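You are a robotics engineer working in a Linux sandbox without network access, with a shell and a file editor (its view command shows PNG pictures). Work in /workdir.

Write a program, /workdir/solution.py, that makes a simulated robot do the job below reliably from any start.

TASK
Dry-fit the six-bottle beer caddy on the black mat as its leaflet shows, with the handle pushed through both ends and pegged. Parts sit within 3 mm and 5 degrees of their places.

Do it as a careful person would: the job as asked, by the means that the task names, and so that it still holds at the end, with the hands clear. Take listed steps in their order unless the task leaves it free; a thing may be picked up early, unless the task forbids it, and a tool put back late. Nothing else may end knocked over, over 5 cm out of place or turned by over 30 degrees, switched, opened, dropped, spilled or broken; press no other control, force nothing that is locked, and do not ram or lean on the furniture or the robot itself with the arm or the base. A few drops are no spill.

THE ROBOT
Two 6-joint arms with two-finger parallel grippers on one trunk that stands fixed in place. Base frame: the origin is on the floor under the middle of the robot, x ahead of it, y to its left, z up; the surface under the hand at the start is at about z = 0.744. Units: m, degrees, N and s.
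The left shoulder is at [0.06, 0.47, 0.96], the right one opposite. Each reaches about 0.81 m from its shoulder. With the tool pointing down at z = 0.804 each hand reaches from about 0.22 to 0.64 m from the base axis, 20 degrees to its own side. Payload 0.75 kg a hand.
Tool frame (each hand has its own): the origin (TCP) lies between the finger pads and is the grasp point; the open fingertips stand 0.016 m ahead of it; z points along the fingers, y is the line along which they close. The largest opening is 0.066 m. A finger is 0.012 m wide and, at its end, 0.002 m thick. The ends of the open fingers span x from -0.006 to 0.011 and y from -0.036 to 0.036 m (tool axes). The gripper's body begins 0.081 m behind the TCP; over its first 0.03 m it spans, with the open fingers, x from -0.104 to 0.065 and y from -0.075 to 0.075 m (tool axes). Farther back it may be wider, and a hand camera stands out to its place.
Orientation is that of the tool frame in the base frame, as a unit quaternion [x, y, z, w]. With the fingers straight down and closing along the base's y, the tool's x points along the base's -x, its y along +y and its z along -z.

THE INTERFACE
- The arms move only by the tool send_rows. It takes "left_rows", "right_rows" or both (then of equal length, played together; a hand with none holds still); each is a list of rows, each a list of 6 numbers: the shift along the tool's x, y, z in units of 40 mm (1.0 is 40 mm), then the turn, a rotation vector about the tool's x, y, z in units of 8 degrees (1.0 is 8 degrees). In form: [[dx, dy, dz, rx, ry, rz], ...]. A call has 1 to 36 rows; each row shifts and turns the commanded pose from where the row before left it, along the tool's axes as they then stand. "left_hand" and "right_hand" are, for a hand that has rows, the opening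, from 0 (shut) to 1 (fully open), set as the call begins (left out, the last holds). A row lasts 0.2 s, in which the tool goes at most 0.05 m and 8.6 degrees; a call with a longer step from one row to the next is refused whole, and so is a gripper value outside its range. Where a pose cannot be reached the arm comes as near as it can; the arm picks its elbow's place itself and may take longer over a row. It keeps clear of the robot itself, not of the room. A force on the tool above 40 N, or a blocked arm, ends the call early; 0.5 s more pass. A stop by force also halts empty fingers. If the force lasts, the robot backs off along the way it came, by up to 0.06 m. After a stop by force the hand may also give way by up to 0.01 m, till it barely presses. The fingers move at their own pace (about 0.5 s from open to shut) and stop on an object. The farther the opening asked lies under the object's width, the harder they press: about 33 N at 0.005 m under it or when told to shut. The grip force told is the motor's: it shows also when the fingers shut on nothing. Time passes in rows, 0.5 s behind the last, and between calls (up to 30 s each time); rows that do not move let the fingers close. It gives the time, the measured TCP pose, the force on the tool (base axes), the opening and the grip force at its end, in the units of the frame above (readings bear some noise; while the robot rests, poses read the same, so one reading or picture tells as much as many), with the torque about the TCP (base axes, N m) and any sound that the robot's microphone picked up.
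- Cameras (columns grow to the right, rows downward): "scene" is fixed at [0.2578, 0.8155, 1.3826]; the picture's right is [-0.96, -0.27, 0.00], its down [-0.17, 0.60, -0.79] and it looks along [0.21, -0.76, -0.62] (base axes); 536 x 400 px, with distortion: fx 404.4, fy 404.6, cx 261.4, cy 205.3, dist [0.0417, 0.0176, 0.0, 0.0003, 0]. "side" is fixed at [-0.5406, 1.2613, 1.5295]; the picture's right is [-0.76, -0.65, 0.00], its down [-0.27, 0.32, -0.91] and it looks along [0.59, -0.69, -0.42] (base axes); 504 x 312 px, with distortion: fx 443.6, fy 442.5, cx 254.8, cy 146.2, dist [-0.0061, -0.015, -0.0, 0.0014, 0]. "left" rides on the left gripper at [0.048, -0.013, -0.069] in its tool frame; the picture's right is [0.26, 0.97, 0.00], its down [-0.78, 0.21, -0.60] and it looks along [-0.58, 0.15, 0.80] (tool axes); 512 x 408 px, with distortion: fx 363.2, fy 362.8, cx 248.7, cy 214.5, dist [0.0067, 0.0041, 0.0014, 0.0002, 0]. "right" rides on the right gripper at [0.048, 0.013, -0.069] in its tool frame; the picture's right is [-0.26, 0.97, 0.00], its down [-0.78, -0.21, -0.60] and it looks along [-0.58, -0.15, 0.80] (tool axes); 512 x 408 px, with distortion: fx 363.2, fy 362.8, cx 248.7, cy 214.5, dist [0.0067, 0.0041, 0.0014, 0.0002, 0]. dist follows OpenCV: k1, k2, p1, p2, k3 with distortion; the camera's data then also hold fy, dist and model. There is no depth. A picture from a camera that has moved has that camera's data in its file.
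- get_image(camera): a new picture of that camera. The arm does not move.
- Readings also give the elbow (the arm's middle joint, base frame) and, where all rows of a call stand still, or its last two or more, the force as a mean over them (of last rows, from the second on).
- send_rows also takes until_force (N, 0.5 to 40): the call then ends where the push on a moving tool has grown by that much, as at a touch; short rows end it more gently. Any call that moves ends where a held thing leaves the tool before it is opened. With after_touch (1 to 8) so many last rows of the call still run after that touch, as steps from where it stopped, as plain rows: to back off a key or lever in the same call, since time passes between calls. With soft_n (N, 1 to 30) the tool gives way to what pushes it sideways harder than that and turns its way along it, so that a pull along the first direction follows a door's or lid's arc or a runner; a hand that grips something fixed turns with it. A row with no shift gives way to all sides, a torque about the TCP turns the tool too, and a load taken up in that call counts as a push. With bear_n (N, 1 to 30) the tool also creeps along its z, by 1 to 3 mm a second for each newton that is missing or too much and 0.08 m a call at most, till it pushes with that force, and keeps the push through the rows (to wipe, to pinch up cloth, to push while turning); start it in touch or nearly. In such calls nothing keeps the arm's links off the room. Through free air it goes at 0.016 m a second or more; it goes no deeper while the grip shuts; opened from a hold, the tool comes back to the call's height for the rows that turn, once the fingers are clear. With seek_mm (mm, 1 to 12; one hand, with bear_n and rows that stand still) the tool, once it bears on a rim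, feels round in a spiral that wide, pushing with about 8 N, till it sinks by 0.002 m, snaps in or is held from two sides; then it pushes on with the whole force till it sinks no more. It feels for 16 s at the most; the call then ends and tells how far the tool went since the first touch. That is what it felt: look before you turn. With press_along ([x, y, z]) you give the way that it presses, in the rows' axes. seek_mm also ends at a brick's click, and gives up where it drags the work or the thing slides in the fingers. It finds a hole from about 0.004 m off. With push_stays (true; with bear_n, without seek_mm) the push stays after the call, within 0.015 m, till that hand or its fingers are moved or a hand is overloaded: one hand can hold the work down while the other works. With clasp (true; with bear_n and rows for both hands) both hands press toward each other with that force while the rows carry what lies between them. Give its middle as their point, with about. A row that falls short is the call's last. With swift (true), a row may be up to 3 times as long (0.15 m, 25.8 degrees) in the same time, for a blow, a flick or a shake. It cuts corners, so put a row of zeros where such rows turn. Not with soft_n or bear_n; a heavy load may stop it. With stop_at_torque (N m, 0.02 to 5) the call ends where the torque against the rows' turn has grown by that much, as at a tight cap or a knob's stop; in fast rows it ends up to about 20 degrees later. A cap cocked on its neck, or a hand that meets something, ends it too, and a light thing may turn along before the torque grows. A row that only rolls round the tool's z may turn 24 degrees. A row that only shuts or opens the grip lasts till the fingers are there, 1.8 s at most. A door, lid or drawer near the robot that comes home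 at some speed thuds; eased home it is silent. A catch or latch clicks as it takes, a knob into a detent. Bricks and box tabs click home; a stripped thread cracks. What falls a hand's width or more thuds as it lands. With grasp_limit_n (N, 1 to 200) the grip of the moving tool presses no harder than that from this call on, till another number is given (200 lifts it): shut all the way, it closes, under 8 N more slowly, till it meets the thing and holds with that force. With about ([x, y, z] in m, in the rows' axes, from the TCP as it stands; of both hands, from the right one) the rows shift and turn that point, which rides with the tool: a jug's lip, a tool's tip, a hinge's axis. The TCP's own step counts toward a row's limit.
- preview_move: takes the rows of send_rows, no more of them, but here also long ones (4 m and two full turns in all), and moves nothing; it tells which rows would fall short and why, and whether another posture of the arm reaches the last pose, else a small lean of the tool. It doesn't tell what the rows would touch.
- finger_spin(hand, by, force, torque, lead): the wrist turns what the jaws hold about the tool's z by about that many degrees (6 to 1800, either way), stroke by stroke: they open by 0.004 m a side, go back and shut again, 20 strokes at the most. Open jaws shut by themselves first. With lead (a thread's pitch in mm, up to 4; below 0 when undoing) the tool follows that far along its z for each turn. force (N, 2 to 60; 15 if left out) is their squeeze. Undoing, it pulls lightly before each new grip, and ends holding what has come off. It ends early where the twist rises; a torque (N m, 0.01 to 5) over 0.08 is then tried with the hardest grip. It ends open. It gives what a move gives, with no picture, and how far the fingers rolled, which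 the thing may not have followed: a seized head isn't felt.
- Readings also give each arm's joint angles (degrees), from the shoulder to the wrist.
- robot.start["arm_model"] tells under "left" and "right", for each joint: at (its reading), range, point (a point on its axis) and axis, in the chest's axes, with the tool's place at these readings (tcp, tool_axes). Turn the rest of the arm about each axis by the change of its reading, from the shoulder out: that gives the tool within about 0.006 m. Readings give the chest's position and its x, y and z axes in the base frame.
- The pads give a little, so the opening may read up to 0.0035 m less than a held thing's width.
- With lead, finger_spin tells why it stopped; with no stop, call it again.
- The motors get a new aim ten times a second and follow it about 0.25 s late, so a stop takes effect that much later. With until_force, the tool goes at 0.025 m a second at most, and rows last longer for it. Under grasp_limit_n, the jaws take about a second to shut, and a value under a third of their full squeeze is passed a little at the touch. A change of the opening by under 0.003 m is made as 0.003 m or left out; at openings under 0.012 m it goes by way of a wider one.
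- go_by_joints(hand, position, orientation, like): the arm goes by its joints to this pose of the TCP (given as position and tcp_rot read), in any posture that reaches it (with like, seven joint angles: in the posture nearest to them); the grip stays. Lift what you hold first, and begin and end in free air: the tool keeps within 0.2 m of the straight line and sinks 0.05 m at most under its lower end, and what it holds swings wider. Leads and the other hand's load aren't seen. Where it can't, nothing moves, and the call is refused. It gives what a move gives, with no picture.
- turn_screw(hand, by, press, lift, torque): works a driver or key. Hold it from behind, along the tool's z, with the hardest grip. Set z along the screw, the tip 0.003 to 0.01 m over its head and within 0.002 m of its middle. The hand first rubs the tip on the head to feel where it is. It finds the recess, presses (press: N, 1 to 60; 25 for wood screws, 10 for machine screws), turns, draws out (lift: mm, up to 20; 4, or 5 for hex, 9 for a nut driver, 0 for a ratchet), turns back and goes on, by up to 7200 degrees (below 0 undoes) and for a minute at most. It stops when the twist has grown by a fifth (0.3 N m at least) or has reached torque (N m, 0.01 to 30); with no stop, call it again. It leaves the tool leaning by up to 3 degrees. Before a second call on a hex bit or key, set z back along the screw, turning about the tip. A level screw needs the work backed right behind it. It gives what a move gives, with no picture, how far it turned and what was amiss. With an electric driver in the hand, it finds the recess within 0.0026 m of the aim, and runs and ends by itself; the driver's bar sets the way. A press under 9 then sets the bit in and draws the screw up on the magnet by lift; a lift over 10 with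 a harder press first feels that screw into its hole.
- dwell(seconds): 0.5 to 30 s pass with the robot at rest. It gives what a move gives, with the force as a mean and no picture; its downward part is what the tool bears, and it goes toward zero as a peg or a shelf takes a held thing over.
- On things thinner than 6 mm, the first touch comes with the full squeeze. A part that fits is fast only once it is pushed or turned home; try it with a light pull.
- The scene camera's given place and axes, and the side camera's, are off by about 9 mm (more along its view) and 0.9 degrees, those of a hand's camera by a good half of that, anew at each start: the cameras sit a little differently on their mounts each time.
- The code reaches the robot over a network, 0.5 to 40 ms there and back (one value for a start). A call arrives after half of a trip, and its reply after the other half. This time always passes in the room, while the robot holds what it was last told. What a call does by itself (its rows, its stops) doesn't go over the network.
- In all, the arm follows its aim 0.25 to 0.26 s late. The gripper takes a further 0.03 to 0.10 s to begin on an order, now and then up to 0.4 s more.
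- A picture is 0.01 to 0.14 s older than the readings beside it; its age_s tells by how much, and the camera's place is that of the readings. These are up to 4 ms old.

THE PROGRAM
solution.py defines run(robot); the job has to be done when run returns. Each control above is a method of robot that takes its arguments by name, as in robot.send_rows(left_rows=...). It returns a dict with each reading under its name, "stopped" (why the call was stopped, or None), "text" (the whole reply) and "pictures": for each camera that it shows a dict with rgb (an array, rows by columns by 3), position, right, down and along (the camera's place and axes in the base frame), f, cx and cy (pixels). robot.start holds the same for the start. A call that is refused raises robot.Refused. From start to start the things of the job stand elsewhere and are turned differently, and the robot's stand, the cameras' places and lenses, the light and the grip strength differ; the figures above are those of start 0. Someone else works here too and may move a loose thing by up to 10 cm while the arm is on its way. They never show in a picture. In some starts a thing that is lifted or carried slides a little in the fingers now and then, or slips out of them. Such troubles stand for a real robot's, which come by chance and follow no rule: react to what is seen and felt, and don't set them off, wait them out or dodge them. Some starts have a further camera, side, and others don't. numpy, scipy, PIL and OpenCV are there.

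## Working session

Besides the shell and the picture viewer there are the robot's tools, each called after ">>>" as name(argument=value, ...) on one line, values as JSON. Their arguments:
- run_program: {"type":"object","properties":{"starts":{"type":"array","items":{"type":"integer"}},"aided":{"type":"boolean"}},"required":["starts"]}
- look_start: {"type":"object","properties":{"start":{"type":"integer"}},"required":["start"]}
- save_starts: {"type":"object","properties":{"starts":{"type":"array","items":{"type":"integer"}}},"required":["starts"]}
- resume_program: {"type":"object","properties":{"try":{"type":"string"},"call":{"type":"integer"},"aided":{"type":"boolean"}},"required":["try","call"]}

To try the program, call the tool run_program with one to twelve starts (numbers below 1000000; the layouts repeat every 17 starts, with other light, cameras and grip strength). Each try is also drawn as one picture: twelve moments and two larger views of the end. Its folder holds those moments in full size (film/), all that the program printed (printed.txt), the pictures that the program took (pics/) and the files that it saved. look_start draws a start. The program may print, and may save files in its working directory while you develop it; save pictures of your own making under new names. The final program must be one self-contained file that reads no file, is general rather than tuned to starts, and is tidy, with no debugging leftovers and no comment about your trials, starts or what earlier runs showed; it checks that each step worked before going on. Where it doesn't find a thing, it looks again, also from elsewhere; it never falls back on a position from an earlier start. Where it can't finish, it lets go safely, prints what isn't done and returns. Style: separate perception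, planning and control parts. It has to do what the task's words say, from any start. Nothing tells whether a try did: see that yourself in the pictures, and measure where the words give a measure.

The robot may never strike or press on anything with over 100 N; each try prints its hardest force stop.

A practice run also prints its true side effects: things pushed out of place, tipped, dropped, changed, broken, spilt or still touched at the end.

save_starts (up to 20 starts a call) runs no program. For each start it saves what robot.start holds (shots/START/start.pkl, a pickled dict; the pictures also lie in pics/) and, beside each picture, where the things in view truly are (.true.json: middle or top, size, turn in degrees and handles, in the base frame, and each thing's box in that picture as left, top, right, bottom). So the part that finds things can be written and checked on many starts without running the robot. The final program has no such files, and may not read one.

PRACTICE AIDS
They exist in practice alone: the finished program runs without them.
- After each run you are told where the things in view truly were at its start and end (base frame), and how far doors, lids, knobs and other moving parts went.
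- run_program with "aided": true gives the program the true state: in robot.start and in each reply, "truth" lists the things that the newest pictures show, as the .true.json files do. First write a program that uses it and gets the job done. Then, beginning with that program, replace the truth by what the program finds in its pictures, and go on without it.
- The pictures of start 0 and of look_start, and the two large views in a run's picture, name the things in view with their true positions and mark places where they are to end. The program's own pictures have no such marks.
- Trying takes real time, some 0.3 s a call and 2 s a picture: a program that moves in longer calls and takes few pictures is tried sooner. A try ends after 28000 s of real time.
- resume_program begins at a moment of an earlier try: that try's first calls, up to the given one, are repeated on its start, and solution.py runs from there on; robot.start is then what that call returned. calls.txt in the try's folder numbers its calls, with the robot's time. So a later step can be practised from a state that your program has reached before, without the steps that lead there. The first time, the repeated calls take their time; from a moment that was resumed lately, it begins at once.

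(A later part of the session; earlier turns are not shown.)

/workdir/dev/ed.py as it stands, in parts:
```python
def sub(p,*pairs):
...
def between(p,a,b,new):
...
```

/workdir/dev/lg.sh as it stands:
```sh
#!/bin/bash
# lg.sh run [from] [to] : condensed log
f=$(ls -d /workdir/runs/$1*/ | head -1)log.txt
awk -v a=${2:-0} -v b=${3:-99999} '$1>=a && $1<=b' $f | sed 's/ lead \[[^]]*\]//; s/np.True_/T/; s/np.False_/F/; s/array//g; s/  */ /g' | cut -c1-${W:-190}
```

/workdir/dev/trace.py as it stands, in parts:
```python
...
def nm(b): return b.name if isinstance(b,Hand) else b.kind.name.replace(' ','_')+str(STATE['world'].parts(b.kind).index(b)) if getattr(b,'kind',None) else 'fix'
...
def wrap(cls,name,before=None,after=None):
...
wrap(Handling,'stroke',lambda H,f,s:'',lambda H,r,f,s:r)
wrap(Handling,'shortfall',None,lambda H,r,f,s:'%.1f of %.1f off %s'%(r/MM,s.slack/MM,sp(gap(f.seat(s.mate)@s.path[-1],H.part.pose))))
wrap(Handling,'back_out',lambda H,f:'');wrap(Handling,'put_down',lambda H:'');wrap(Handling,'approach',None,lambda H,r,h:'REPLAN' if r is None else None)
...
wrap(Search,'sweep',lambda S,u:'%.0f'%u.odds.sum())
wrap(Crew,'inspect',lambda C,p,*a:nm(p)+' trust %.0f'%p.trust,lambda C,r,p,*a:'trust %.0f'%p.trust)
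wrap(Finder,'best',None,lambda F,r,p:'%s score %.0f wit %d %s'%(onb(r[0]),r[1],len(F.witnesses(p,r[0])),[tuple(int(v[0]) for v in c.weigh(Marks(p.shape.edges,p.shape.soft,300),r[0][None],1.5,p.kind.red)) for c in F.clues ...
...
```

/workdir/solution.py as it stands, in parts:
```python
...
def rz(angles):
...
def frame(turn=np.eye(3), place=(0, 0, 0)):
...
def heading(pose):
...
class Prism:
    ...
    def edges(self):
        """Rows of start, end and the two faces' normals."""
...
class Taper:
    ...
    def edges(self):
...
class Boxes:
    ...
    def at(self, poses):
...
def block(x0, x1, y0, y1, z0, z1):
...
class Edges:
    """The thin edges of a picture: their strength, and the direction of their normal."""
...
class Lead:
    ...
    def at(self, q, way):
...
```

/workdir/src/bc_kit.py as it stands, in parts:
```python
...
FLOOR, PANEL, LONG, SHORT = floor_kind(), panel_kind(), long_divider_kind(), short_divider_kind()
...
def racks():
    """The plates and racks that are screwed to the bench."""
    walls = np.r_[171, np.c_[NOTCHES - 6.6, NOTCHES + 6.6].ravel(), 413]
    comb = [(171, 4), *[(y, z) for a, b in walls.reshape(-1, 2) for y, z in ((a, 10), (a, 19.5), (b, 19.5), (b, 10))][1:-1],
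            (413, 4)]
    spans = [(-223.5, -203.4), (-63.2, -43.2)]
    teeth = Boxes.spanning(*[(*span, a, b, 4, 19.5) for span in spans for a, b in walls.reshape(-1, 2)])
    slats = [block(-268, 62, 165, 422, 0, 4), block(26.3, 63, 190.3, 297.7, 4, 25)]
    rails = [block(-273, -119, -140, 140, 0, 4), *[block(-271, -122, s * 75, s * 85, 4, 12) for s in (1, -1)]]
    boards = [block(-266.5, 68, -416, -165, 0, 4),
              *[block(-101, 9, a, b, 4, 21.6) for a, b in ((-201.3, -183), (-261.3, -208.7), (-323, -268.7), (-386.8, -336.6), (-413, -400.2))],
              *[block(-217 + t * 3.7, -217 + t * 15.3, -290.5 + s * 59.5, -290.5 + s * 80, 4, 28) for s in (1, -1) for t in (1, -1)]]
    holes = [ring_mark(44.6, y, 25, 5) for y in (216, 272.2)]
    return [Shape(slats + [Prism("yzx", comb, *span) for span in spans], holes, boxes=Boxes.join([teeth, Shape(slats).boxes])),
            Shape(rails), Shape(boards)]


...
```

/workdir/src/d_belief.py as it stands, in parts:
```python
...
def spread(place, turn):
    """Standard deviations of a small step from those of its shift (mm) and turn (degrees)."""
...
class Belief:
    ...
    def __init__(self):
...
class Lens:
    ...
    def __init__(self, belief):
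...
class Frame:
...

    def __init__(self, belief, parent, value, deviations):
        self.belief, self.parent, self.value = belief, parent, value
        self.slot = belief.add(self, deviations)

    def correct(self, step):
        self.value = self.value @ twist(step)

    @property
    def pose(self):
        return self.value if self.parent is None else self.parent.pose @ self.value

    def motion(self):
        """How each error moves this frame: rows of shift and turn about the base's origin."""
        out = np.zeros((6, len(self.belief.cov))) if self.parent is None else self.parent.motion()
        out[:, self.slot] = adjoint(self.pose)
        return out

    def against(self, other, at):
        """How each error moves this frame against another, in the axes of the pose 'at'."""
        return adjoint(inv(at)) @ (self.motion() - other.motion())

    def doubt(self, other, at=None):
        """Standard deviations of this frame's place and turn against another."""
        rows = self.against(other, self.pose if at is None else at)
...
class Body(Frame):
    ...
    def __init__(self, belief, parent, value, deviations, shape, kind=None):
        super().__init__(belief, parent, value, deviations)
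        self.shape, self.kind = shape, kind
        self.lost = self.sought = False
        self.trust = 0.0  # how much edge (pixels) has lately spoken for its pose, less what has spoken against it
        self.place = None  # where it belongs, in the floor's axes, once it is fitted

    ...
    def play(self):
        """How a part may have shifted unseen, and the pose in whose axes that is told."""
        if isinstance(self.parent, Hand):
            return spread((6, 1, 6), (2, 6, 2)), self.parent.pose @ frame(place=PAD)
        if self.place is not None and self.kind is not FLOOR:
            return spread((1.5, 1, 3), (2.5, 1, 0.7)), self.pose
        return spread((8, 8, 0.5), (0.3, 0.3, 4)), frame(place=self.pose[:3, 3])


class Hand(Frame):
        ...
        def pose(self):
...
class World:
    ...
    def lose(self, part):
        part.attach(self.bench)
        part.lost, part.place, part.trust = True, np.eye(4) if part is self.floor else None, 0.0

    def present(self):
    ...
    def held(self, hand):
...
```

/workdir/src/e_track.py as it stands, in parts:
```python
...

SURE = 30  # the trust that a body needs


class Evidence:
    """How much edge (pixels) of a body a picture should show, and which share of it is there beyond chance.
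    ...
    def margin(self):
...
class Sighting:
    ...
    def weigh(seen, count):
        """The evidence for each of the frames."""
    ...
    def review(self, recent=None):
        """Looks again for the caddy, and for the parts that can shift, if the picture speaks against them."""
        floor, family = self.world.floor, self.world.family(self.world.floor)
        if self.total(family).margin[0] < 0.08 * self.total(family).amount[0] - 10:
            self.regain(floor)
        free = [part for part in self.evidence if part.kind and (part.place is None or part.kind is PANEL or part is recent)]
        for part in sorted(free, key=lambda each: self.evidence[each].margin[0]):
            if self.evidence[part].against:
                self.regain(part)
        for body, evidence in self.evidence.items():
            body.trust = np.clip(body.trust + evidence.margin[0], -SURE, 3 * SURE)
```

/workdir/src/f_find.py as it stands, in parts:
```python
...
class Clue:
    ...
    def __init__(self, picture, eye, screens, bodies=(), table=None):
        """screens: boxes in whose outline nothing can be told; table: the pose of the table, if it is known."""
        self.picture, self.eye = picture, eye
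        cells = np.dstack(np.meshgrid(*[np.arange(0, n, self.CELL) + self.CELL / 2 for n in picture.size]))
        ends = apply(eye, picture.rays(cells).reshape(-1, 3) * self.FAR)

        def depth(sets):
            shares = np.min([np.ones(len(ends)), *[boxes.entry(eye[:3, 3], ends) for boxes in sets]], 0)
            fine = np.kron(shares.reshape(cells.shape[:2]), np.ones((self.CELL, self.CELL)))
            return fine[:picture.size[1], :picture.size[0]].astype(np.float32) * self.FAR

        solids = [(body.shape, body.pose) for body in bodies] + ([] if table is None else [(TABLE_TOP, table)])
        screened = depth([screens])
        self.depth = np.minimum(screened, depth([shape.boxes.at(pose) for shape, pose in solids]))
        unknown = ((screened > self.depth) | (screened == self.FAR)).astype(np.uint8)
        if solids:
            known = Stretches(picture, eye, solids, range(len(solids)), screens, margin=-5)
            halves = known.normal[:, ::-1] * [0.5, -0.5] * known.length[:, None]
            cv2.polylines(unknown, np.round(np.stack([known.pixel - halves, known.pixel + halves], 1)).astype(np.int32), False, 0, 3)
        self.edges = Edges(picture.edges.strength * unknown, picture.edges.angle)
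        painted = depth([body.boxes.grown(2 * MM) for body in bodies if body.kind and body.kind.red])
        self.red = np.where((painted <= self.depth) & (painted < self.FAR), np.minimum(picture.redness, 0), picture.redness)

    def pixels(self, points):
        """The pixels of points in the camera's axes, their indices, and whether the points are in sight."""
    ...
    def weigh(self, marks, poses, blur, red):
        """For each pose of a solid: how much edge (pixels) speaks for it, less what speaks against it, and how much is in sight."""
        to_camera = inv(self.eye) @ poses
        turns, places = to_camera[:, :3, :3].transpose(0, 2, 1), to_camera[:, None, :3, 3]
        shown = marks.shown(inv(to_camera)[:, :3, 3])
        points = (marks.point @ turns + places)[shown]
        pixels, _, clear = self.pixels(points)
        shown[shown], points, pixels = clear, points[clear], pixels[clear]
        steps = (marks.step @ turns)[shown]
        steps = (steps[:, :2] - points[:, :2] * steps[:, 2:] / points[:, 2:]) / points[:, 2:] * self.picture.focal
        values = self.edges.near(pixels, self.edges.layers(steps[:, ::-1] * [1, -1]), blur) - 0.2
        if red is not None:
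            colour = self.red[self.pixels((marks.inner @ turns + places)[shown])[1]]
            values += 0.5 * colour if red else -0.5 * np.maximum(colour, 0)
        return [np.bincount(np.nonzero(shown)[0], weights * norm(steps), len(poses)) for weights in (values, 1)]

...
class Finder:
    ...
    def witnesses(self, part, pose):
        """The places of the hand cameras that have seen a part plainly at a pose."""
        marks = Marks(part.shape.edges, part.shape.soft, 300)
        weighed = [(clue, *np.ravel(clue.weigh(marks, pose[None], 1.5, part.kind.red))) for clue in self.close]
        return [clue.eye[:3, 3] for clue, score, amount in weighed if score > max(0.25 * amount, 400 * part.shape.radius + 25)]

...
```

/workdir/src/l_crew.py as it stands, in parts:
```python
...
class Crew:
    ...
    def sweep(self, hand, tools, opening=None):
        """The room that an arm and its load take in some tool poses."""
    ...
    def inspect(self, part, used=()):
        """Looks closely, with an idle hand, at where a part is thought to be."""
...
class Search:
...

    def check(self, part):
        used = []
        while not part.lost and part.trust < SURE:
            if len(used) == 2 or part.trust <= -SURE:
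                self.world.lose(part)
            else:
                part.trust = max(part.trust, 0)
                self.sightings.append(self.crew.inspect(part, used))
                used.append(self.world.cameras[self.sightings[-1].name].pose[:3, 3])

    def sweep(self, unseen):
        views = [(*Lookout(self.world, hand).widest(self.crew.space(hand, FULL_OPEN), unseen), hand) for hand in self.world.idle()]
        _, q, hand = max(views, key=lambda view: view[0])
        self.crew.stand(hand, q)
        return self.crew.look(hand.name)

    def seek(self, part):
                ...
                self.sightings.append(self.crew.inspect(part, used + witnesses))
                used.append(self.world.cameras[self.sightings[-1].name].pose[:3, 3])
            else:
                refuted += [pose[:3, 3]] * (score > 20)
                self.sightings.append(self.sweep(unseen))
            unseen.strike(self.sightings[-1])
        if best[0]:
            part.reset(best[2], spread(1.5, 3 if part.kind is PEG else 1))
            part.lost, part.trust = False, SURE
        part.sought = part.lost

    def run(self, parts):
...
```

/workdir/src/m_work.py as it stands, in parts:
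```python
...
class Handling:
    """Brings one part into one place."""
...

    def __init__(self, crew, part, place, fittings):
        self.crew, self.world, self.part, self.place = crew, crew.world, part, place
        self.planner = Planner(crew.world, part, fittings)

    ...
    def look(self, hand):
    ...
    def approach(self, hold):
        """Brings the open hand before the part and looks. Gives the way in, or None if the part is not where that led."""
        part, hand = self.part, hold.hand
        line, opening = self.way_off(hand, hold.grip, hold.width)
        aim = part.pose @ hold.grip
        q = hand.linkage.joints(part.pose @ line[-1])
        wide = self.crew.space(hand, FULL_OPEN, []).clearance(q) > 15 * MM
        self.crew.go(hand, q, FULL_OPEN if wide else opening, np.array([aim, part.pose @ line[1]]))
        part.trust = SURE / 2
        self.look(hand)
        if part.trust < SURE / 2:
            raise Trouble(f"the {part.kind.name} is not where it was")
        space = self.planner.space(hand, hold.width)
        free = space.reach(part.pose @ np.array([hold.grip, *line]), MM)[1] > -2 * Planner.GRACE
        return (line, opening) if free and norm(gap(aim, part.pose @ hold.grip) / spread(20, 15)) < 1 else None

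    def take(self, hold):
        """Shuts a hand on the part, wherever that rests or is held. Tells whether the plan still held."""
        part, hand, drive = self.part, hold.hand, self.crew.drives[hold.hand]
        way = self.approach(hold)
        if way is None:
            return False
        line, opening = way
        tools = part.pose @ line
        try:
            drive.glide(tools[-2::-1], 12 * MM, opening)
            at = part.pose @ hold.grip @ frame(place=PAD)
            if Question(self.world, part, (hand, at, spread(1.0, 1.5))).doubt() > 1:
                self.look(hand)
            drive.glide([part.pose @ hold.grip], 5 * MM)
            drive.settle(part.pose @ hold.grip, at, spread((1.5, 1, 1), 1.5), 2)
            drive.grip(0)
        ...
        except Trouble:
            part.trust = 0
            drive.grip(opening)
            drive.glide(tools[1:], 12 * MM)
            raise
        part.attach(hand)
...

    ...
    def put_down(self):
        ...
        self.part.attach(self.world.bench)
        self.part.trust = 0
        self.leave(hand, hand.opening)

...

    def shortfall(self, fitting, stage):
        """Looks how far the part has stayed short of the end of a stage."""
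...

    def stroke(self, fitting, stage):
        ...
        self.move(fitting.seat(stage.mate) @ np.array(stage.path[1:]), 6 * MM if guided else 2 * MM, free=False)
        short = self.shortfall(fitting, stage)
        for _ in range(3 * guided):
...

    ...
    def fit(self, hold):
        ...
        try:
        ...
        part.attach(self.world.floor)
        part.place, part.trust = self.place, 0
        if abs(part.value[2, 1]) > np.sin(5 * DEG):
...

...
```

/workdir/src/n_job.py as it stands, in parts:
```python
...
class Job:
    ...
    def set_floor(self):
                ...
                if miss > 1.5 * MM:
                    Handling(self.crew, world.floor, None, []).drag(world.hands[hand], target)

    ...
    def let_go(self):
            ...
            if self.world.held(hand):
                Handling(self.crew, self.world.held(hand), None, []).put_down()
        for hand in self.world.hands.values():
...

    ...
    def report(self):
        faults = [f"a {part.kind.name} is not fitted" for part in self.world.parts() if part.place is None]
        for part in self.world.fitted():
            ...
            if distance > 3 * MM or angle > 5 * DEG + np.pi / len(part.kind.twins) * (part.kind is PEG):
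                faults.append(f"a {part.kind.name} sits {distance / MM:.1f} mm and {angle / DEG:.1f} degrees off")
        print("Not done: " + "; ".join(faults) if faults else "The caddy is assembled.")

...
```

```bash
cd /workdir && cat > /tmp/e.py <<'EOF'
exec(open('/workdir/dev/ed.py').read())
sub('src/bc_kit.py','block(-268, 62, 165, 422, 0, 4)','block(-268, 62, 165, 418, 0, 4)')
sub('src/d_belief.py',
"        self.trust = 0.0  # how much edge (pixels) has lately spoken for its pose, less what has spoken against it\n",
"        self.trust = np.zeros(2)  # how far pictures have lately borne out its pose, and its place along its length; 1 is enough\n",
'''    @property
    def boxes(self):
        return self.shape.boxes.at(self.pose)
''','''    @property
    def boxes(self):
        return self.shape.boxes.at(self.pose)

    @property
    def sureness(self):
        may_slide = self.place is None and self.shape.radius > 0.1
        return self.trust.min() if may_slide else self.trust[0]
''',
"        return spread((8, 8, 0.5), (0.3, 0.3, 4)), frame(place=self.pose[:3, 3])\n",
"        along = 8 if self.kind is FLOOR else max(200 * self.shape.radius, 8)\n        return spread((along, 8, 0.5), (0.3, 0.3, 4)), frame(rz(heading(self.pose)), self.pose[:3, 3])\n",
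"        part.lost, part.place, part.trust = True, np.eye(4) if part is self.floor else None, 0.0\n",
"        part.lost, part.place, part.trust[:] = True, np.eye(4) if part is self.floor else None, 0\n")
sub('src/e_track.py',"SURE = 30  # the trust that a body needs\n\n\n","",
'''    @property
    def against(self):
        return self.margin[0] < -12 or np.any(self.found[1:] - 0.15 * self.amount[1:] < -4)
''','''    @property
    def votes(self):
        """What it adds to the trust in the body."""
        return np.r_[self.margin[0] / 30, (self.found[1:] - 0.15 * self.amount[1:]) / 10]

    @property
    def against(self):
        return self.votes.min() < -0.4
''',
"body.trust = np.clip(body.trust + evidence.margin[0], -SURE, 3 * SURE)","body.trust = np.clip(body.trust + evidence.votes[:2], -1, 3)")
between('src/l_crew.py','    def check(self, part):','    def sweep(self, unseen)','''    def check(self, part):
        used = []
        while not part.lost and abs(part.sureness) < 1 and len(used) < 3:
            part.trust = np.maximum(part.trust, 0)
            self.sightings.append(self.crew.inspect(part, used))
            used.append(self.world.cameras[self.sightings[-1].name].pose[:3, 3])
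        if part.trust[0] < 1 or part.sureness < 0:
            self.world.lose(part)
        else:
            part.trust = np.maximum(part.trust, 1)

''')
sub('src/l_crew.py','''            part.lost, part.trust = False, SURE
        part.sought = part.lost
''','''            part.lost, part.trust[:] = False, (1, 0)
            self.check(part)
        part.sought = part.lost
''')
sub('src/m_work.py','''        part.trust = SURE / 2
        self.look(hand)
        if part.trust < SURE / 2:
''','''        part.trust[:] = 0.5
        self.look(hand)
        if part.trust[0] < 0.5 or part.sureness < 0:
''',"            part.trust = 0\n","            part.trust[:] = 0\n","        self.part.trust = 0\n","        self.part.trust[:] = 0\n",
"part.place, part.trust = self.place, 0","part.place, part.trust[:] = self.place, 0",
"    def __init__(self, crew, part, place, fittings):","    def __init__(self, crew, part, place=None, fittings=()):",
"def shortfall(self, fitting, stage)","def remainder(self, fitting, stage)","self.shortfall(","self.remainder(")
sub('src/n_job.py',"Handling(self.crew, world.floor, None, [])","Handling(self.crew, world.floor)","Handling(self.crew, self.world.held(hand), None, [])","Handling(self.crew, self.world.held(hand))",
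'f"a {part.kind.name} is not fitted"','f"one {part.kind.name} is not fitted"','f"a {part.kind.name} sits','f"one {part.kind.name} sits')
sub('src/f_find.py',
"        self.edges = Edges(picture.edges.strength * unknown, picture.edges.angle)\n",
"        self.edges, self.unknown = Edges(picture.edges.strength * unknown, picture.edges.angle), unknown > 0\n",
"        pixels, _, clear = self.pixels(points)\n","        pixels, index, clear = self.pixels(points)\n        clear &= self.unknown[index]\n",
"clue.weigh(marks, pose[None], 1.5, part.kind.red)","clue.weigh(marks, pose[None], 2.5, part.kind.red)","max(0.25 * amount,","max(0.22 * amount,")
sub('dev/trace.py',"wrap(Handling,'shortfall'","wrap(Handling,'remainder'","nm(p)+' trust %.0f'%p.trust,lambda C,r,p,*a:'trust %.0f'%p.trust","nm(p)+' trust %s'%p.trust,lambda C,r,p,*a:'trust %s'%p.trust")
sub('dev/ex6.py',"'trust %.0f'%p.trust","'trust %s'%p.trust")
EOF
python3 /tmp/e.py && grep -n SURE src/*.py dev/*.py; echo "dict()" > dev/cfg; python3 build.py dev/trace.py dev/ex6.py; python3 -m pyflakes solution.py | head
```

```text
3086 lines
python3.13: No module named pyflakes
```

>>> run_program(starts=[13,7])

```text
start 13: the program ran to its end; ended at 293 s after 162 calls; force stops 0; side effects: cad long is still touched; picture: runs/018_start13/film.png
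truly, at the start (base frame, m): caddy floor middle [0.547, -0.004, 0.751], turned -94.0 degrees; end panel middle [0.505, -0.332, 0.874], turned 0.0 degrees; pale slat middle [0.539, 0.438, 0.748], turned -17.0 degrees; red slat middle [0.417, 0.227, 0.763], turned 0.0 degrees; pale slat middle [0.419, 0.311, 0.763], turned 0.0 degrees; top rail middle [0.35, -0.002, 0.757], turned -90.0 degrees; short divider middle [0.505, -0.207, 0.781], turned 0.0 degrees; handle peg middle [0.58, 0.33, 0.77], turned -52.0 degrees; end panel middle [0.505, -0.396, 0.874], turned 0.0 degrees; pale slat middle [0.419, 0.353, 0.763], turned 0.0 degrees; red slat middle [0.419, 0.185, 0.763], turned 0.0 degrees; pale slat middle [0.419, 0.269, 0.763], turned 0.0 degrees; top rail middle [0.402, 0.003, 0.757], turned -88.0 degrees; short divider middle [0.505, -0.267, 0.781], turned 0.0 degrees; handle peg middle [0.59, 0.212, 0.772], turned -90.0 degrees; long divider middle [0.335, -0.293, 0.786], turned -90.0 degrees
truly, at the end (base frame, m): caddy floor middle [0.551, -0.003, 0.751], turned -94.0 degrees; end panel middle [0.544, -0.114, 0.872], turned -4.0 degrees; pale slat middle [0.539, 0.438, 0.748], turned -17.0 degrees; red slat middle [0.417, 0.227, 0.763], turned 0.0 degrees; pale slat middle [0.419, 0.311, 0.763], turned 0.0 degrees; top rail middle [0.35, -0.002, 0.757], turned -90.0 degrees; short divider middle [0.505, -0.207, 0.781], turned 0.0 degrees; handle peg middle [0.58, 0.33, 0.77], turned -52.0 degrees; end panel middle [0.558, 0.109, 0.872], turned 176.0 degrees; pale slat middle [0.419, 0.353, 0.763], turned 0.0 degrees; red slat middle [0.419, 0.185, 0.763], turned 0.0 degrees; pale slat middle [0.419, 0.269, 0.763], turned 0.0 degrees; top rail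 middle [0.402, 0.003, 0.757], turned -88.0 degrees; short divider middle [0.505, -0.267, 0.781], turned 0.0 degrees; handle peg middle [0.59, 0.212, 0.772], turned -90.0 degrees; long divider middle [0.338, -0.289, 0.83], turned -90.0 degrees
Trouble: no free way was found
Trouble: no free way was found
Trouble: there is no room to put the long divider down
Trouble: no free way was found
Trouble: no free way was found
Trouble: there is no room to put the long divider down
Trouble: no free way was found
Trouble: no free way was found
Trouble: there is no room to put the long divider down
Trouble: no free way was found
Giving up: too many tries have failed
Trouble: there is no room to put the long divider down
Trouble: there is no room to put the long divider down
Trouble: there is no room to put the long divider down
Trouble: there is no room to put the long divider down
Trouble: there is no room to put the long divider down
Trouble: there is no room to put the long divider down
Trouble: there is no room to put the long divider down
Trouble: there is no room to put the long divider down
Trouble: there is no room to put the long divider down
Trouble: there is no room to put the long divider down
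Not done: one long divider is not fitted; one short divider is not fitted; one short divider is not fitted; one red slat is not fitted; one red slat is not fitted; one pale slat is not fitted; one pale slat is not fitted; one pale slat is not fitted; one pale slat is not fitted; one top rail is not fitted; one top rail is not fitted; one handle is not fitted; one peg is not fitted; one peg is not fitted
calls 162 wait 103 total 177

start 7: the program ran to its end; ended at 242 s after 142 calls; force stops 0; side effects: cad long is still touched; picture: runs/018_start7/film.png
truly, at the start (base frame, m): caddy floor middle [0.552, -0.002, 0.751], turned -90.0 degrees; end panel middle [0.505, -0.332, 0.874], turned 0.0 degrees; pale slat middle [0.419, 0.395, 0.763], turned 0.0 degrees; red slat middle [0.419, 0.226, 0.763], turned 0.0 degrees; pale slat middle [0.419, 0.311, 0.763], turned 0.0 degrees; top rail middle [0.35, -0.002, 0.757], turned -90.0 degrees; short divider middle [0.505, -0.207, 0.781], turned 0.0 degrees; handle peg middle [0.588, 0.36, 0.77], turned -61.0 degrees; end panel middle [0.505, -0.396, 0.874], turned 0.0 degrees; pale slat middle [0.419, 0.353, 0.763], turned 0.0 degrees; red slat middle [0.419, 0.185, 0.763], turned 0.0 degrees; pale slat middle [0.419, 0.269, 0.763], turned 0.0 degrees; top rail middle [0.412, -0.002, 0.757], turned -90.0 degrees; short divider middle [0.505, -0.267, 0.781], turned 0.0 degrees; handle peg middle [0.635, 0.262, 0.766], turned -172.0 degrees; long divider middle [0.335, -0.293, 0.786], turned -90.0 degrees
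truly, at the end (base frame, m): caddy floor middle [0.552, -0.002, 0.751], turned -93.0 degrees; end panel middle [0.545, -0.114, 0.872], turned -3.0 degrees; pale slat middle [0.419, 0.395, 0.763], turned 0.0 degrees; red slat middle [0.419, 0.226, 0.763], turned 0.0 degrees; pale slat middle [0.419, 0.311, 0.763], turned 0.0 degrees; top rail middle [0.35, -0.002, 0.757], turned -90.0 degrees; short divider middle [0.505, -0.207, 0.781], turned 0.0 degrees; handle peg middle [0.588, 0.36, 0.77], turned -61.0 degrees; end panel middle [0.559, 0.11, 0.872], turned 177.0 degrees; pale slat middle [0.419, 0.353, 0.763], turned 0.0 degrees; red slat middle [0.419, 0.185, 0.763], turned 0.0 degrees; pale slat middle [0.419, 0.269, 0.763], turned 0.0 degrees; top rail middle [0.412, -0.002, 0.757], turned -90.0 degrees; short divider middle [0.505, -0.267, 0.781], turned 0.0 degrees; handle peg middle [0.635, 0.262, 0.766], turned -172.0 degrees; long divider middle [0.339, -0.291, 0.829], turned -90.0 degrees
Trouble: the goal is not free
Trouble: the goal is not free
Trouble: there is no room to put the long divider down
Trouble: the goal is not free
Trouble: the goal is not free
Trouble: there is no room to put the long divider down
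Trouble: the goal is not free
Trouble: the goal is not free
Trouble: there is no room to put the long divider down
Trouble: the goal is not free
Giving up: too many tries have failed
Trouble: there is no room to put the long divider down
Trouble: there is no room to put the long divider down
Trouble: there is no room to put the long divider down
Trouble: there is no room to put the long divider down
Trouble: there is no room to put the long divider down
Trouble: there is no room to put the long divider down
Trouble: there is no room to put the long divider down
Trouble: there is no room to put the long divider down
Trouble: there is no room to put the long divider down
Trouble: there is no room to put the long divider down
Not done: one long divider is not fitted; one short divider is not fitted; one short divider is not fitted; one red slat is not fitted; one red slat is not fitted; one pale slat is not fitted; one pale slat is not fitted; one pale slat is not fitted; one pale slat is not fitted; one top rail is not fitted; one top rail is not fitted; one handle is not fitted; one peg is not fitted; one peg is not fitted
calls 142 wait 90 total 136
```

```bash
cd /workdir && W=200 dev/lg.sh 018_start7 | grep -v "glide\|travel\|best -> \(left\|right\)" | tail -120
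```

```text
 122 110 grip -> right F [-9. -3. 4.] w 4.9
 122 110 take -> [-0.5 -0. 0.5 0. -0.2 0. ]
 123 111 plan -> [('right', 2.6)]
 123 111 fit long_divider0 fitting 1.9 right c[24. -0. 66.] tilt 35 head 58 q[ 44. 55. 53. 12. 38. -55.] cost 2.6
 124 112 fit TROUBLE the goal is not free
 124 112 recover 
 125 113 regain -> ('long_divider0', False)
 125 113 look -> right floor0 230/0.63 end_panel0 183/0.46 long_divider0 885/0.33! short_divider0 375/0.67 top_rail0 84/0.63 top_rail1 104/0.67 handle0 336/0.48 | inhand [ 0.8 0.7 0.1 0.8 0.3 -0.2]
 125 113 plan -> [('right', 2.6)]
 125 113 fit long_divider0 fitting 1.9 right c[-22. -1. 66.] tilt 35 head 56 q[ 45. 55. 54. 11. 37. -54.] cost 2.6
 125 113 fit TROUBLE the goal is not free
 125 113 recover 
 126 114 regain -> ('long_divider0', False)
 126 114 look -> right floor0 228/0.60 end_panel0 182/0.52 long_divider0 888/0.34! short_divider0 375/0.57 top_rail0 84/0.62 top_rail1 104/0.64 handle0 336/0.48 | inhand [ 0.7 0.9 -0.2 0.9 0.6 -0.1]
 126 114 plan -> [('right', 2.8)]
 126 114 fit long_divider0 fitting 1.9 right c[-22. -1. 66.] tilt 35 head 56 q[ 45. 55. 53. 11. 37. -54.] cost 2.8
 126 114 fit TROUBLE the goal is not free
 126 114 put_down 
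 126 114 put_down TROUBLE there is no room to put the long divider down
 126 114 recover 
 127 115 regain -> ('long_divider0', False)
 127 115 look -> right floor0 229/0.62 end_panel0 183/0.52 long_divider0 887/0.33! short_divider0 375/0.62 top_rail0 74/0.61 top_rail1 104/0.64 handle0 336/0.48 | inhand [ 0.7 0.9 -0.3 0.9 0.5 -0.1]
 127 115 plan -> [('right', 2.7)]
 127 115 fit long_divider0 fitting 1.9 right c[-22. -1. 66.] tilt 35 head 56 q[ 45. 55. 54. 11. 37. -54.] cost 2.7
 127 115 fit TROUBLE the goal is not free
 127 115 recover 
 128 116 regain -> ('long_divider0', False)
 128 116 look -> right floor0 229/0.64 end_panel0 183/0.47 long_divider0 876/0.32! short_divider0 375/0.65 top_rail0 74/0.61 top_rail1 104/0.62 handle0 336/0.50 | inhand [ 0.3 1. -0.1 1. 1.8 -0.1]
 128 116 plan -> [('right', 4.2)]
 128 116 fit long_divider0 fitting 1.9 right c[-23. -1. 66.] tilt 34 head 54 q[ 45. 55. 52. 8. 39. -52.] cost 4.2
 128 116 fit TROUBLE the goal is not free
 128 116 recover 
 129 117 regain -> ('long_divider0', False)
 129 117 look -> right floor0 229/0.63 end_panel0 183/0.45 long_divider0 876/0.30! short_divider0 374/0.59 top_rail0 74/0.52 top_rail1 104/0.61 handle0 336/0.47 | inhand [ 0.6 0.9 -0.4 0.9 0.5 -0. ]
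 129 117 plan -> [('right', 2.7)]
 129 117 fit long_divider0 fitting 1.9 right c[-22. -1. 66.] tilt 35 head 56 q[ 45. 55. 54. 11. 37. -54.] cost 2.7
 129 117 fit TROUBLE the goal is not free
 129 117 put_down 
 129 117 put_down TROUBLE there is no room to put the long divider down
 129 117 recover 
 130 118 regain -> ('long_divider0', False)
 130 118 look -> right floor0 229/0.64 end_panel0 183/0.47 long_divider0 886/0.29! short_divider0 374/0.55 top_rail0 74/0.44 top_rail1 104/0.54 handle0 340/0.47 | inhand [ 0.8 1. -0.4 0.9 0.7 -0. ]
 130 118 plan -> [('right', 2.7)]
 130 118 fit long_divider0 fitting 1.9 right c[-22. -1. 66.] tilt 35 head 56 q[ 45. 54. 54. 11. 37. -54.] cost 2.7
 130 118 fit TROUBLE the goal is not free
 130 118 recover 
 131 119 regain -> ('long_divider0', False)
 131 119 look -> right floor0 229/0.62 end_panel0 183/0.47 long_divider0 855/0.31! short_divider0 374/0.51 top_rail0 84/0.43 top_rail1 104/0.56 handle0 340/0.45 | inhand [ 0.3 1. 0. 1. 1.9 -0.1]
 131 119 plan -> [('right', 4.3)]
 131 119 fit long_divider0 fitting 1.9 right c[-23. -1. 66.] tilt 34 head 55 q[ 45. 55. 53. 8. 39. -52.] cost 4.3
 131 119 fit TROUBLE the goal is not free
 131 119 recover 
 132 121 regain -> ('long_divider0', False)
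 132 121 look -> right floor0 230/0.64 end_panel0 183/0.48 long_divider0 890/0.30! short_divider0 374/0.42 top_rail0 84/0.32 top_rail1 104/0.55 handle0 340/0.39 | inhand [ 0.7 0.9 -0.2 0.8 0.8 -0.1]
 132 121 plan -> [('right', 2.8)]
 132 121 fit long_divider0 fitting 1.9 right c[-22. -1. 66.] tilt 35 head 56 q[ 45. 54. 54. 10. 37. -54.] cost 2.8
 132 121 fit TROUBLE the goal is not free
 132 121 put_down 
 132 121 put_down TROUBLE there is no room to put the long divider down
 132 121 recover 
 133 122 regain -> ('top_rail0', True)
 133 122 regain -> ('short_divider0', True)
 133 122 regain -> ('long_divider0', False)
 133 122 look -> right floor0 230/0.59 end_panel0 184/0.45 long_divider0 864/0.30! short_divider0 377/0.70 top_rail0 85/0.59 top_rail1 104/0.52 handle0 340/0.37 | inhand [ 0.4 1. -0. 0.9 1.8 -0.1]
 133 122 plan -> [('right', 4.1)]
 133 122 fit long_divider0 fitting 1.9 right c[-23. -1. 66.] tilt 34 head 54 q[ 45. 55. 53. 9. 38. -52.] cost 4.1
 133 122 fit TROUBLE the goal is not free
 133 122 put_down 
 133 123 put_down TROUBLE there is no room to put the long divider down
 133 123 recover 
 134 124 regain -> ('long_divider0', False)
 134 124 look -> right floor0 230/0.62 end_panel0 184/0.50 long_divider0 888/0.32! short_divider0 388/0.68 top_rail0 85/0.46 top_rail1 104/0.42 handle0 340/0.23 | inhand [ 0.7 0.9 -0.3 0.8 0.6 -0.1]
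 134 124 put_down 
 134 124 put_down TROUBLE there is no room to put the long divider down
 134 124 recover 
 135 125 regain -> ('handle0', True)
 135 125 regain -> ('long_divider0', False)
 135 125 look -> right floor0 231/0.59 end_panel0 184/0.49 long_divider0 865/0.30! short_divider0 389/0.66 top_rail0 85/0.50 top_rail1 104/0.35 handle0 343/0.51 | inhand [ 0.4 1. 0. 0.9 1.9 -0.2]
 135 125 put_down 
 135 126 put_down TROUBLE there is no room to put the long divider down
 135 126 recover 
 136 127 regain -> ('long_divider0', False)
 136 127 look -> right floor0 231/0.63 end_panel0 185/0.50 long_divider0 854/0.32! short_divider0 389/0.61 top_rail0 85/0.48 top_rail1 104/0.29 handle0 343/0.55 | inhand [ 0.3 1. 0. 0.9 1.8 -0.3]
 136 127 put_down 
 136 127 put_down TROUBLE there is no room to put the long divider down
 136 127 recover 
 137 128 regain -> ('long_divider0', False)
 137 128 look -> right floor0 231/0.60 end_panel0 185/0.50 long_divider0 856/0.28! short_divider0 387/0.56 top_rail0 85/0.41 top_rail1 104/0.22 handle0 332/0.55 | inhand [ 0.4 1.1 0.1 1. 2. -0.4]
 137 128 put_down 
 137 128 put_down TROUBLE there is no room to put the long divider down
 137 128 recover 
 138 130 regain -> ('top_rail1', True)
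 138 130 regain -> ('long_divider0', False)
 138 130 look -> right floor0 229/0.62 end_panel0 185/0.49 long_divider0 862/0.38! short_divider0 388/0.52 top_rail0 85/0.33 top_rail1 117/0.69 handle0 321/0.51 | inhand [ 0.7 1.2 -0.9 1.3 2.6 0.3]
 138 130 put_down 
 138 130 put_down TROUBLE there is no room to put the long divider down
 138 130 recover 
 139 131 regain -> ('long_divider0', False)
 139 131 look -> right floor0 229/0.59 end_panel0 185/0.50 long_divider0 862/0.37! short_divider0 389/0.44 top_rail0 85/0.35 top_rail1 117/0.71 handle0 321/0.51 | inhand [ 0.7 1.2 -0.9 1.3 2.6 0.3]
 139 131 put_down 
 139 131 put_down TROUBLE there is no room to put the long divider down
 139 131 recover 
 140 133 regain -> ('long_divider0', False)
 140 133 look -> right floor0 229/0.61 end_panel0 185/0.52 long_divider0 911/0.36! short_divider0 389/0.43 top_rail0 85/0.30 top_rail1 117/0.70 handle0 336/0.52 | inhand [ 0.1 1.3 -1. 1. 1.3 -0.2]
 140 133 put_down 
 140 133 put_down TROUBLE there is no room to put the long divider down
 140 133 recover 
 141 134 regain -> ('short_divider0', True)
 141 134 regain -> ('long_divider0', False)
 141 134 look -> right floor0 218/0.60 end_panel0 186/0.50 long_divider0 884/0.31! short_divider0 389/0.68 top_rail0 85/0.27 top_rail1 117/0.68 handle0 336/0.51 | inhand [ 0.3 1.1 -0.5 0.9 1.8 -0.1]
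 141 134 put_down 
 141 134 put_down TROUBLE there is no room to put the long divider down
 141 134 recover 
 142 136 regain -> ('long_divider0', False)
 142 136 look -> right floor0 218/0.59 end_panel0 186/0.50 long_divider0 853/0.31! short_divider0 388/0.70 top_rail0 85/0.16 top_rail1 117/0.67 handle0 336/0.49 | inhand [ 0.5 1.1 -0.1 0.9 2.1 -0.2]
 142 136 put_down 
 142 136 put_down TROUBLE there is no room to put the long divider down
 142 136 END floor0 [ 4.4 -5.2 0.4 0.2 0.1 -3.1] trust [3. 3.]
 142 136 END end_panel0 [ 0.2 -0.5 0.3 -0.6 0. -0.3] trust [3. 3.]
 142 136 END end_panel1 [-0.1 0.1 0.6 0.1 -0.1 0.1] trust [3. 3.]
```

```bash
cd /workdir && W=200 dev/lg.sh 018_start13 130 | grep -v "best -> \(left\|right\)" | head -60
```

```text
 130 127 look -> right floor0 1304/0.63 end_panel0 471/0.50 end_panel1 1036/0.47 red_slat0 404/0.63 red_slat1 198/0.58 top_rail0 177/0.67 peg1 92/0.50 | inhand [-1.8 -0. -0.7 0.4 -0. -0.2]
 130 127 remainder -> 0.6 of 4.0 off [ 1. 0.7 0.6 0.5 -0. -0. ]
 130 127 stroke -> True
 130 127 stroke 
 131 127 glide -> left err [0.4 0.5 1.8] 0.2 F [ 1. -1. 5.] w 11.3
 132 128 look -> right floor0 1273/0.63 end_panel0 471/0.49 end_panel1 881/0.48 red_slat0 404/0.64 red_slat1 197/0.63 top_rail0 177/0.66 | inhand [-2. -0.1 -1.5 0.1 -0.5 0.1]
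 132 128 remainder -> 0.7 of 4.0 off [ 0.6 0.2 0.7 -0.3 0.3 -0.1]
 132 128 stroke -> True
 133 128 grip -> left F [1. 0. 3.] w 40.5
 134 129 glide -> left err [ 0.6 -0.2 -0.2] 0.2 F [ 12. -10. -7.] w 40.5
 135 130 look -> right floor0 1273/0.65 end_panel0 471/0.53 end_panel1 1423/0.49 red_slat0 404/0.63 red_slat1 197/0.64 top_rail0 177/0.70 peg1 92/0.53
 135 130 fit -> (([ 0.5, 0.3, -0.2, 0. , 0. , 0. ]), 'floor', ([ 0. , -1.5, 0.4, -0. , -0.1, -3.4]))
 135 130 adopt -> ('end_panel1', T, '0.6 mm 0.1 deg')
 135 130 CHECKPOINT 4 long divider 135
 135 130 plan -> [('right', 0.0)]
 135 130 take long_divider0 right c[-23. 0. 66.] tilt 30 head -90 q[ 44. 22. 115. -23. 67. 148.] cost 0.0
 137 133 travel -> 3 corners q[ 48. 18. 103. -20. 83. 146.] right err [-0.6 0.3 -0. ] 0.1 F [ 8. 9. -4.] w 65.9
 138 134 look -> right long_divider0 665/0.59
 139 134 glide -> right err [-0.7 0.5 -1.1] 0.4 F [1. 3. 5.] w 34.0
 140 135 look -> right long_divider0 1022/0.53
 141 135 glide -> right err [ 1.2 -0.6 1. ] 0.2 F [2. 2. 4.] w 34.0
 141 135 settle [ 1. -1.1 0.6 -0.2 -0. 0. ]
 142 136 settle -> (True, ([ 1.2, -0.6, -0.3, -0.2, -0.1, 0. ]))
 143 136 grip -> right F [1. 1. 4.] w 4.9
 143 136 take -> [-1.2 0. 0.4 0. 0. -0. ]
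 144 136 glide -> right err [0.1 0.6 0.3] 0.7 F [-0. -0. -9.] w 4.9
 144 136 plan -> [('right', 2.6)]
 144 136 fit long_divider0 fitting 1.9 right c[-24. -0. 66.] tilt 35 head 56 q[ 44. 55. 53. 11. 38. -53.] cost 2.6
 144 139 fit TROUBLE no free way was found
 144 139 recover 
 145 140 look -> right long_divider0 597/0.59 | inhand [-1.6 0.2 0.4 -0.1 -0.2 -0.1]
 145 140 plan -> [('right', 2.5)]
 145 140 fit long_divider0 fitting 1.9 right c[-25. -0. 66.] tilt 35 head 56 q[ 44. 55. 54. 11. 38. -53.] cost 2.5
 145 142 fit TROUBLE no free way was found
 145 142 recover 
 146 143 look -> right long_divider0 586/0.62 | inhand [-1.7 0.2 0.4 -0. -0.4 -0.1]
 146 143 plan -> [('right', 2.5)]
 146 143 fit long_divider0 fitting 1.9 right c[-25. -0. 67.] tilt 35 head 56 q[ 44. 55. 54. 11. 38. -54.] cost 2.5
 146 145 fit TROUBLE no free way was found
 146 145 put_down 
 146 145 put_down TROUBLE there is no room to put the long divider down
 146 145 recover 
 147 146 look -> right long_divider0 582/0.63 | inhand [-1.8 0.1 0.6 -0. -0.1 -0.1]
 147 146 plan -> [('right', 2.7)]
 147 146 fit long_divider0 fitting 1.9 right c[-25. -0. 66.] tilt 35 head 56 q[ 44. 55. 53. 11. 38. -53.] cost 2.7
 147 148 fit TROUBLE no free way was found
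 147 148 recover 
 148 149 look -> right long_divider0 585/0.61 | inhand [-1.9 0.1 0.8 -0.1 -0.1 0. ]
 148 149 plan -> [('right', 2.8)]
 148 149 fit long_divider0 fitting 1.9 right c[-25. -0. 66.] tilt 35 head 56 q[ 44. 55. 53. 11. 38. -53.] cost 2.8
 148 151 fit TROUBLE no free way was found
 148 151 recover 
 149 152 look -> right long_divider0 588/0.56 | inhand [-1.8 0.1 1. -0.3 0.1 0.2]
 149 152 plan -> [('right', 3.0)]
 149 152 fit long_divider0 fitting 1.9 right c[-25. -0. 66.] tilt 35 head 56 q[ 44. 55. 53. 11. 39. -53.] cost 3.0
 149 154 fit TROUBLE no free way was found
 149 154 put_down 
 149 154 put_down TROUBLE there is no room to put the long divider down
 149 154 recover 
 150 155 look -> right long_divider0 573/0.55 | inhand [-2.1 -0. 1.4 -0.4 0.8 0.7]
```

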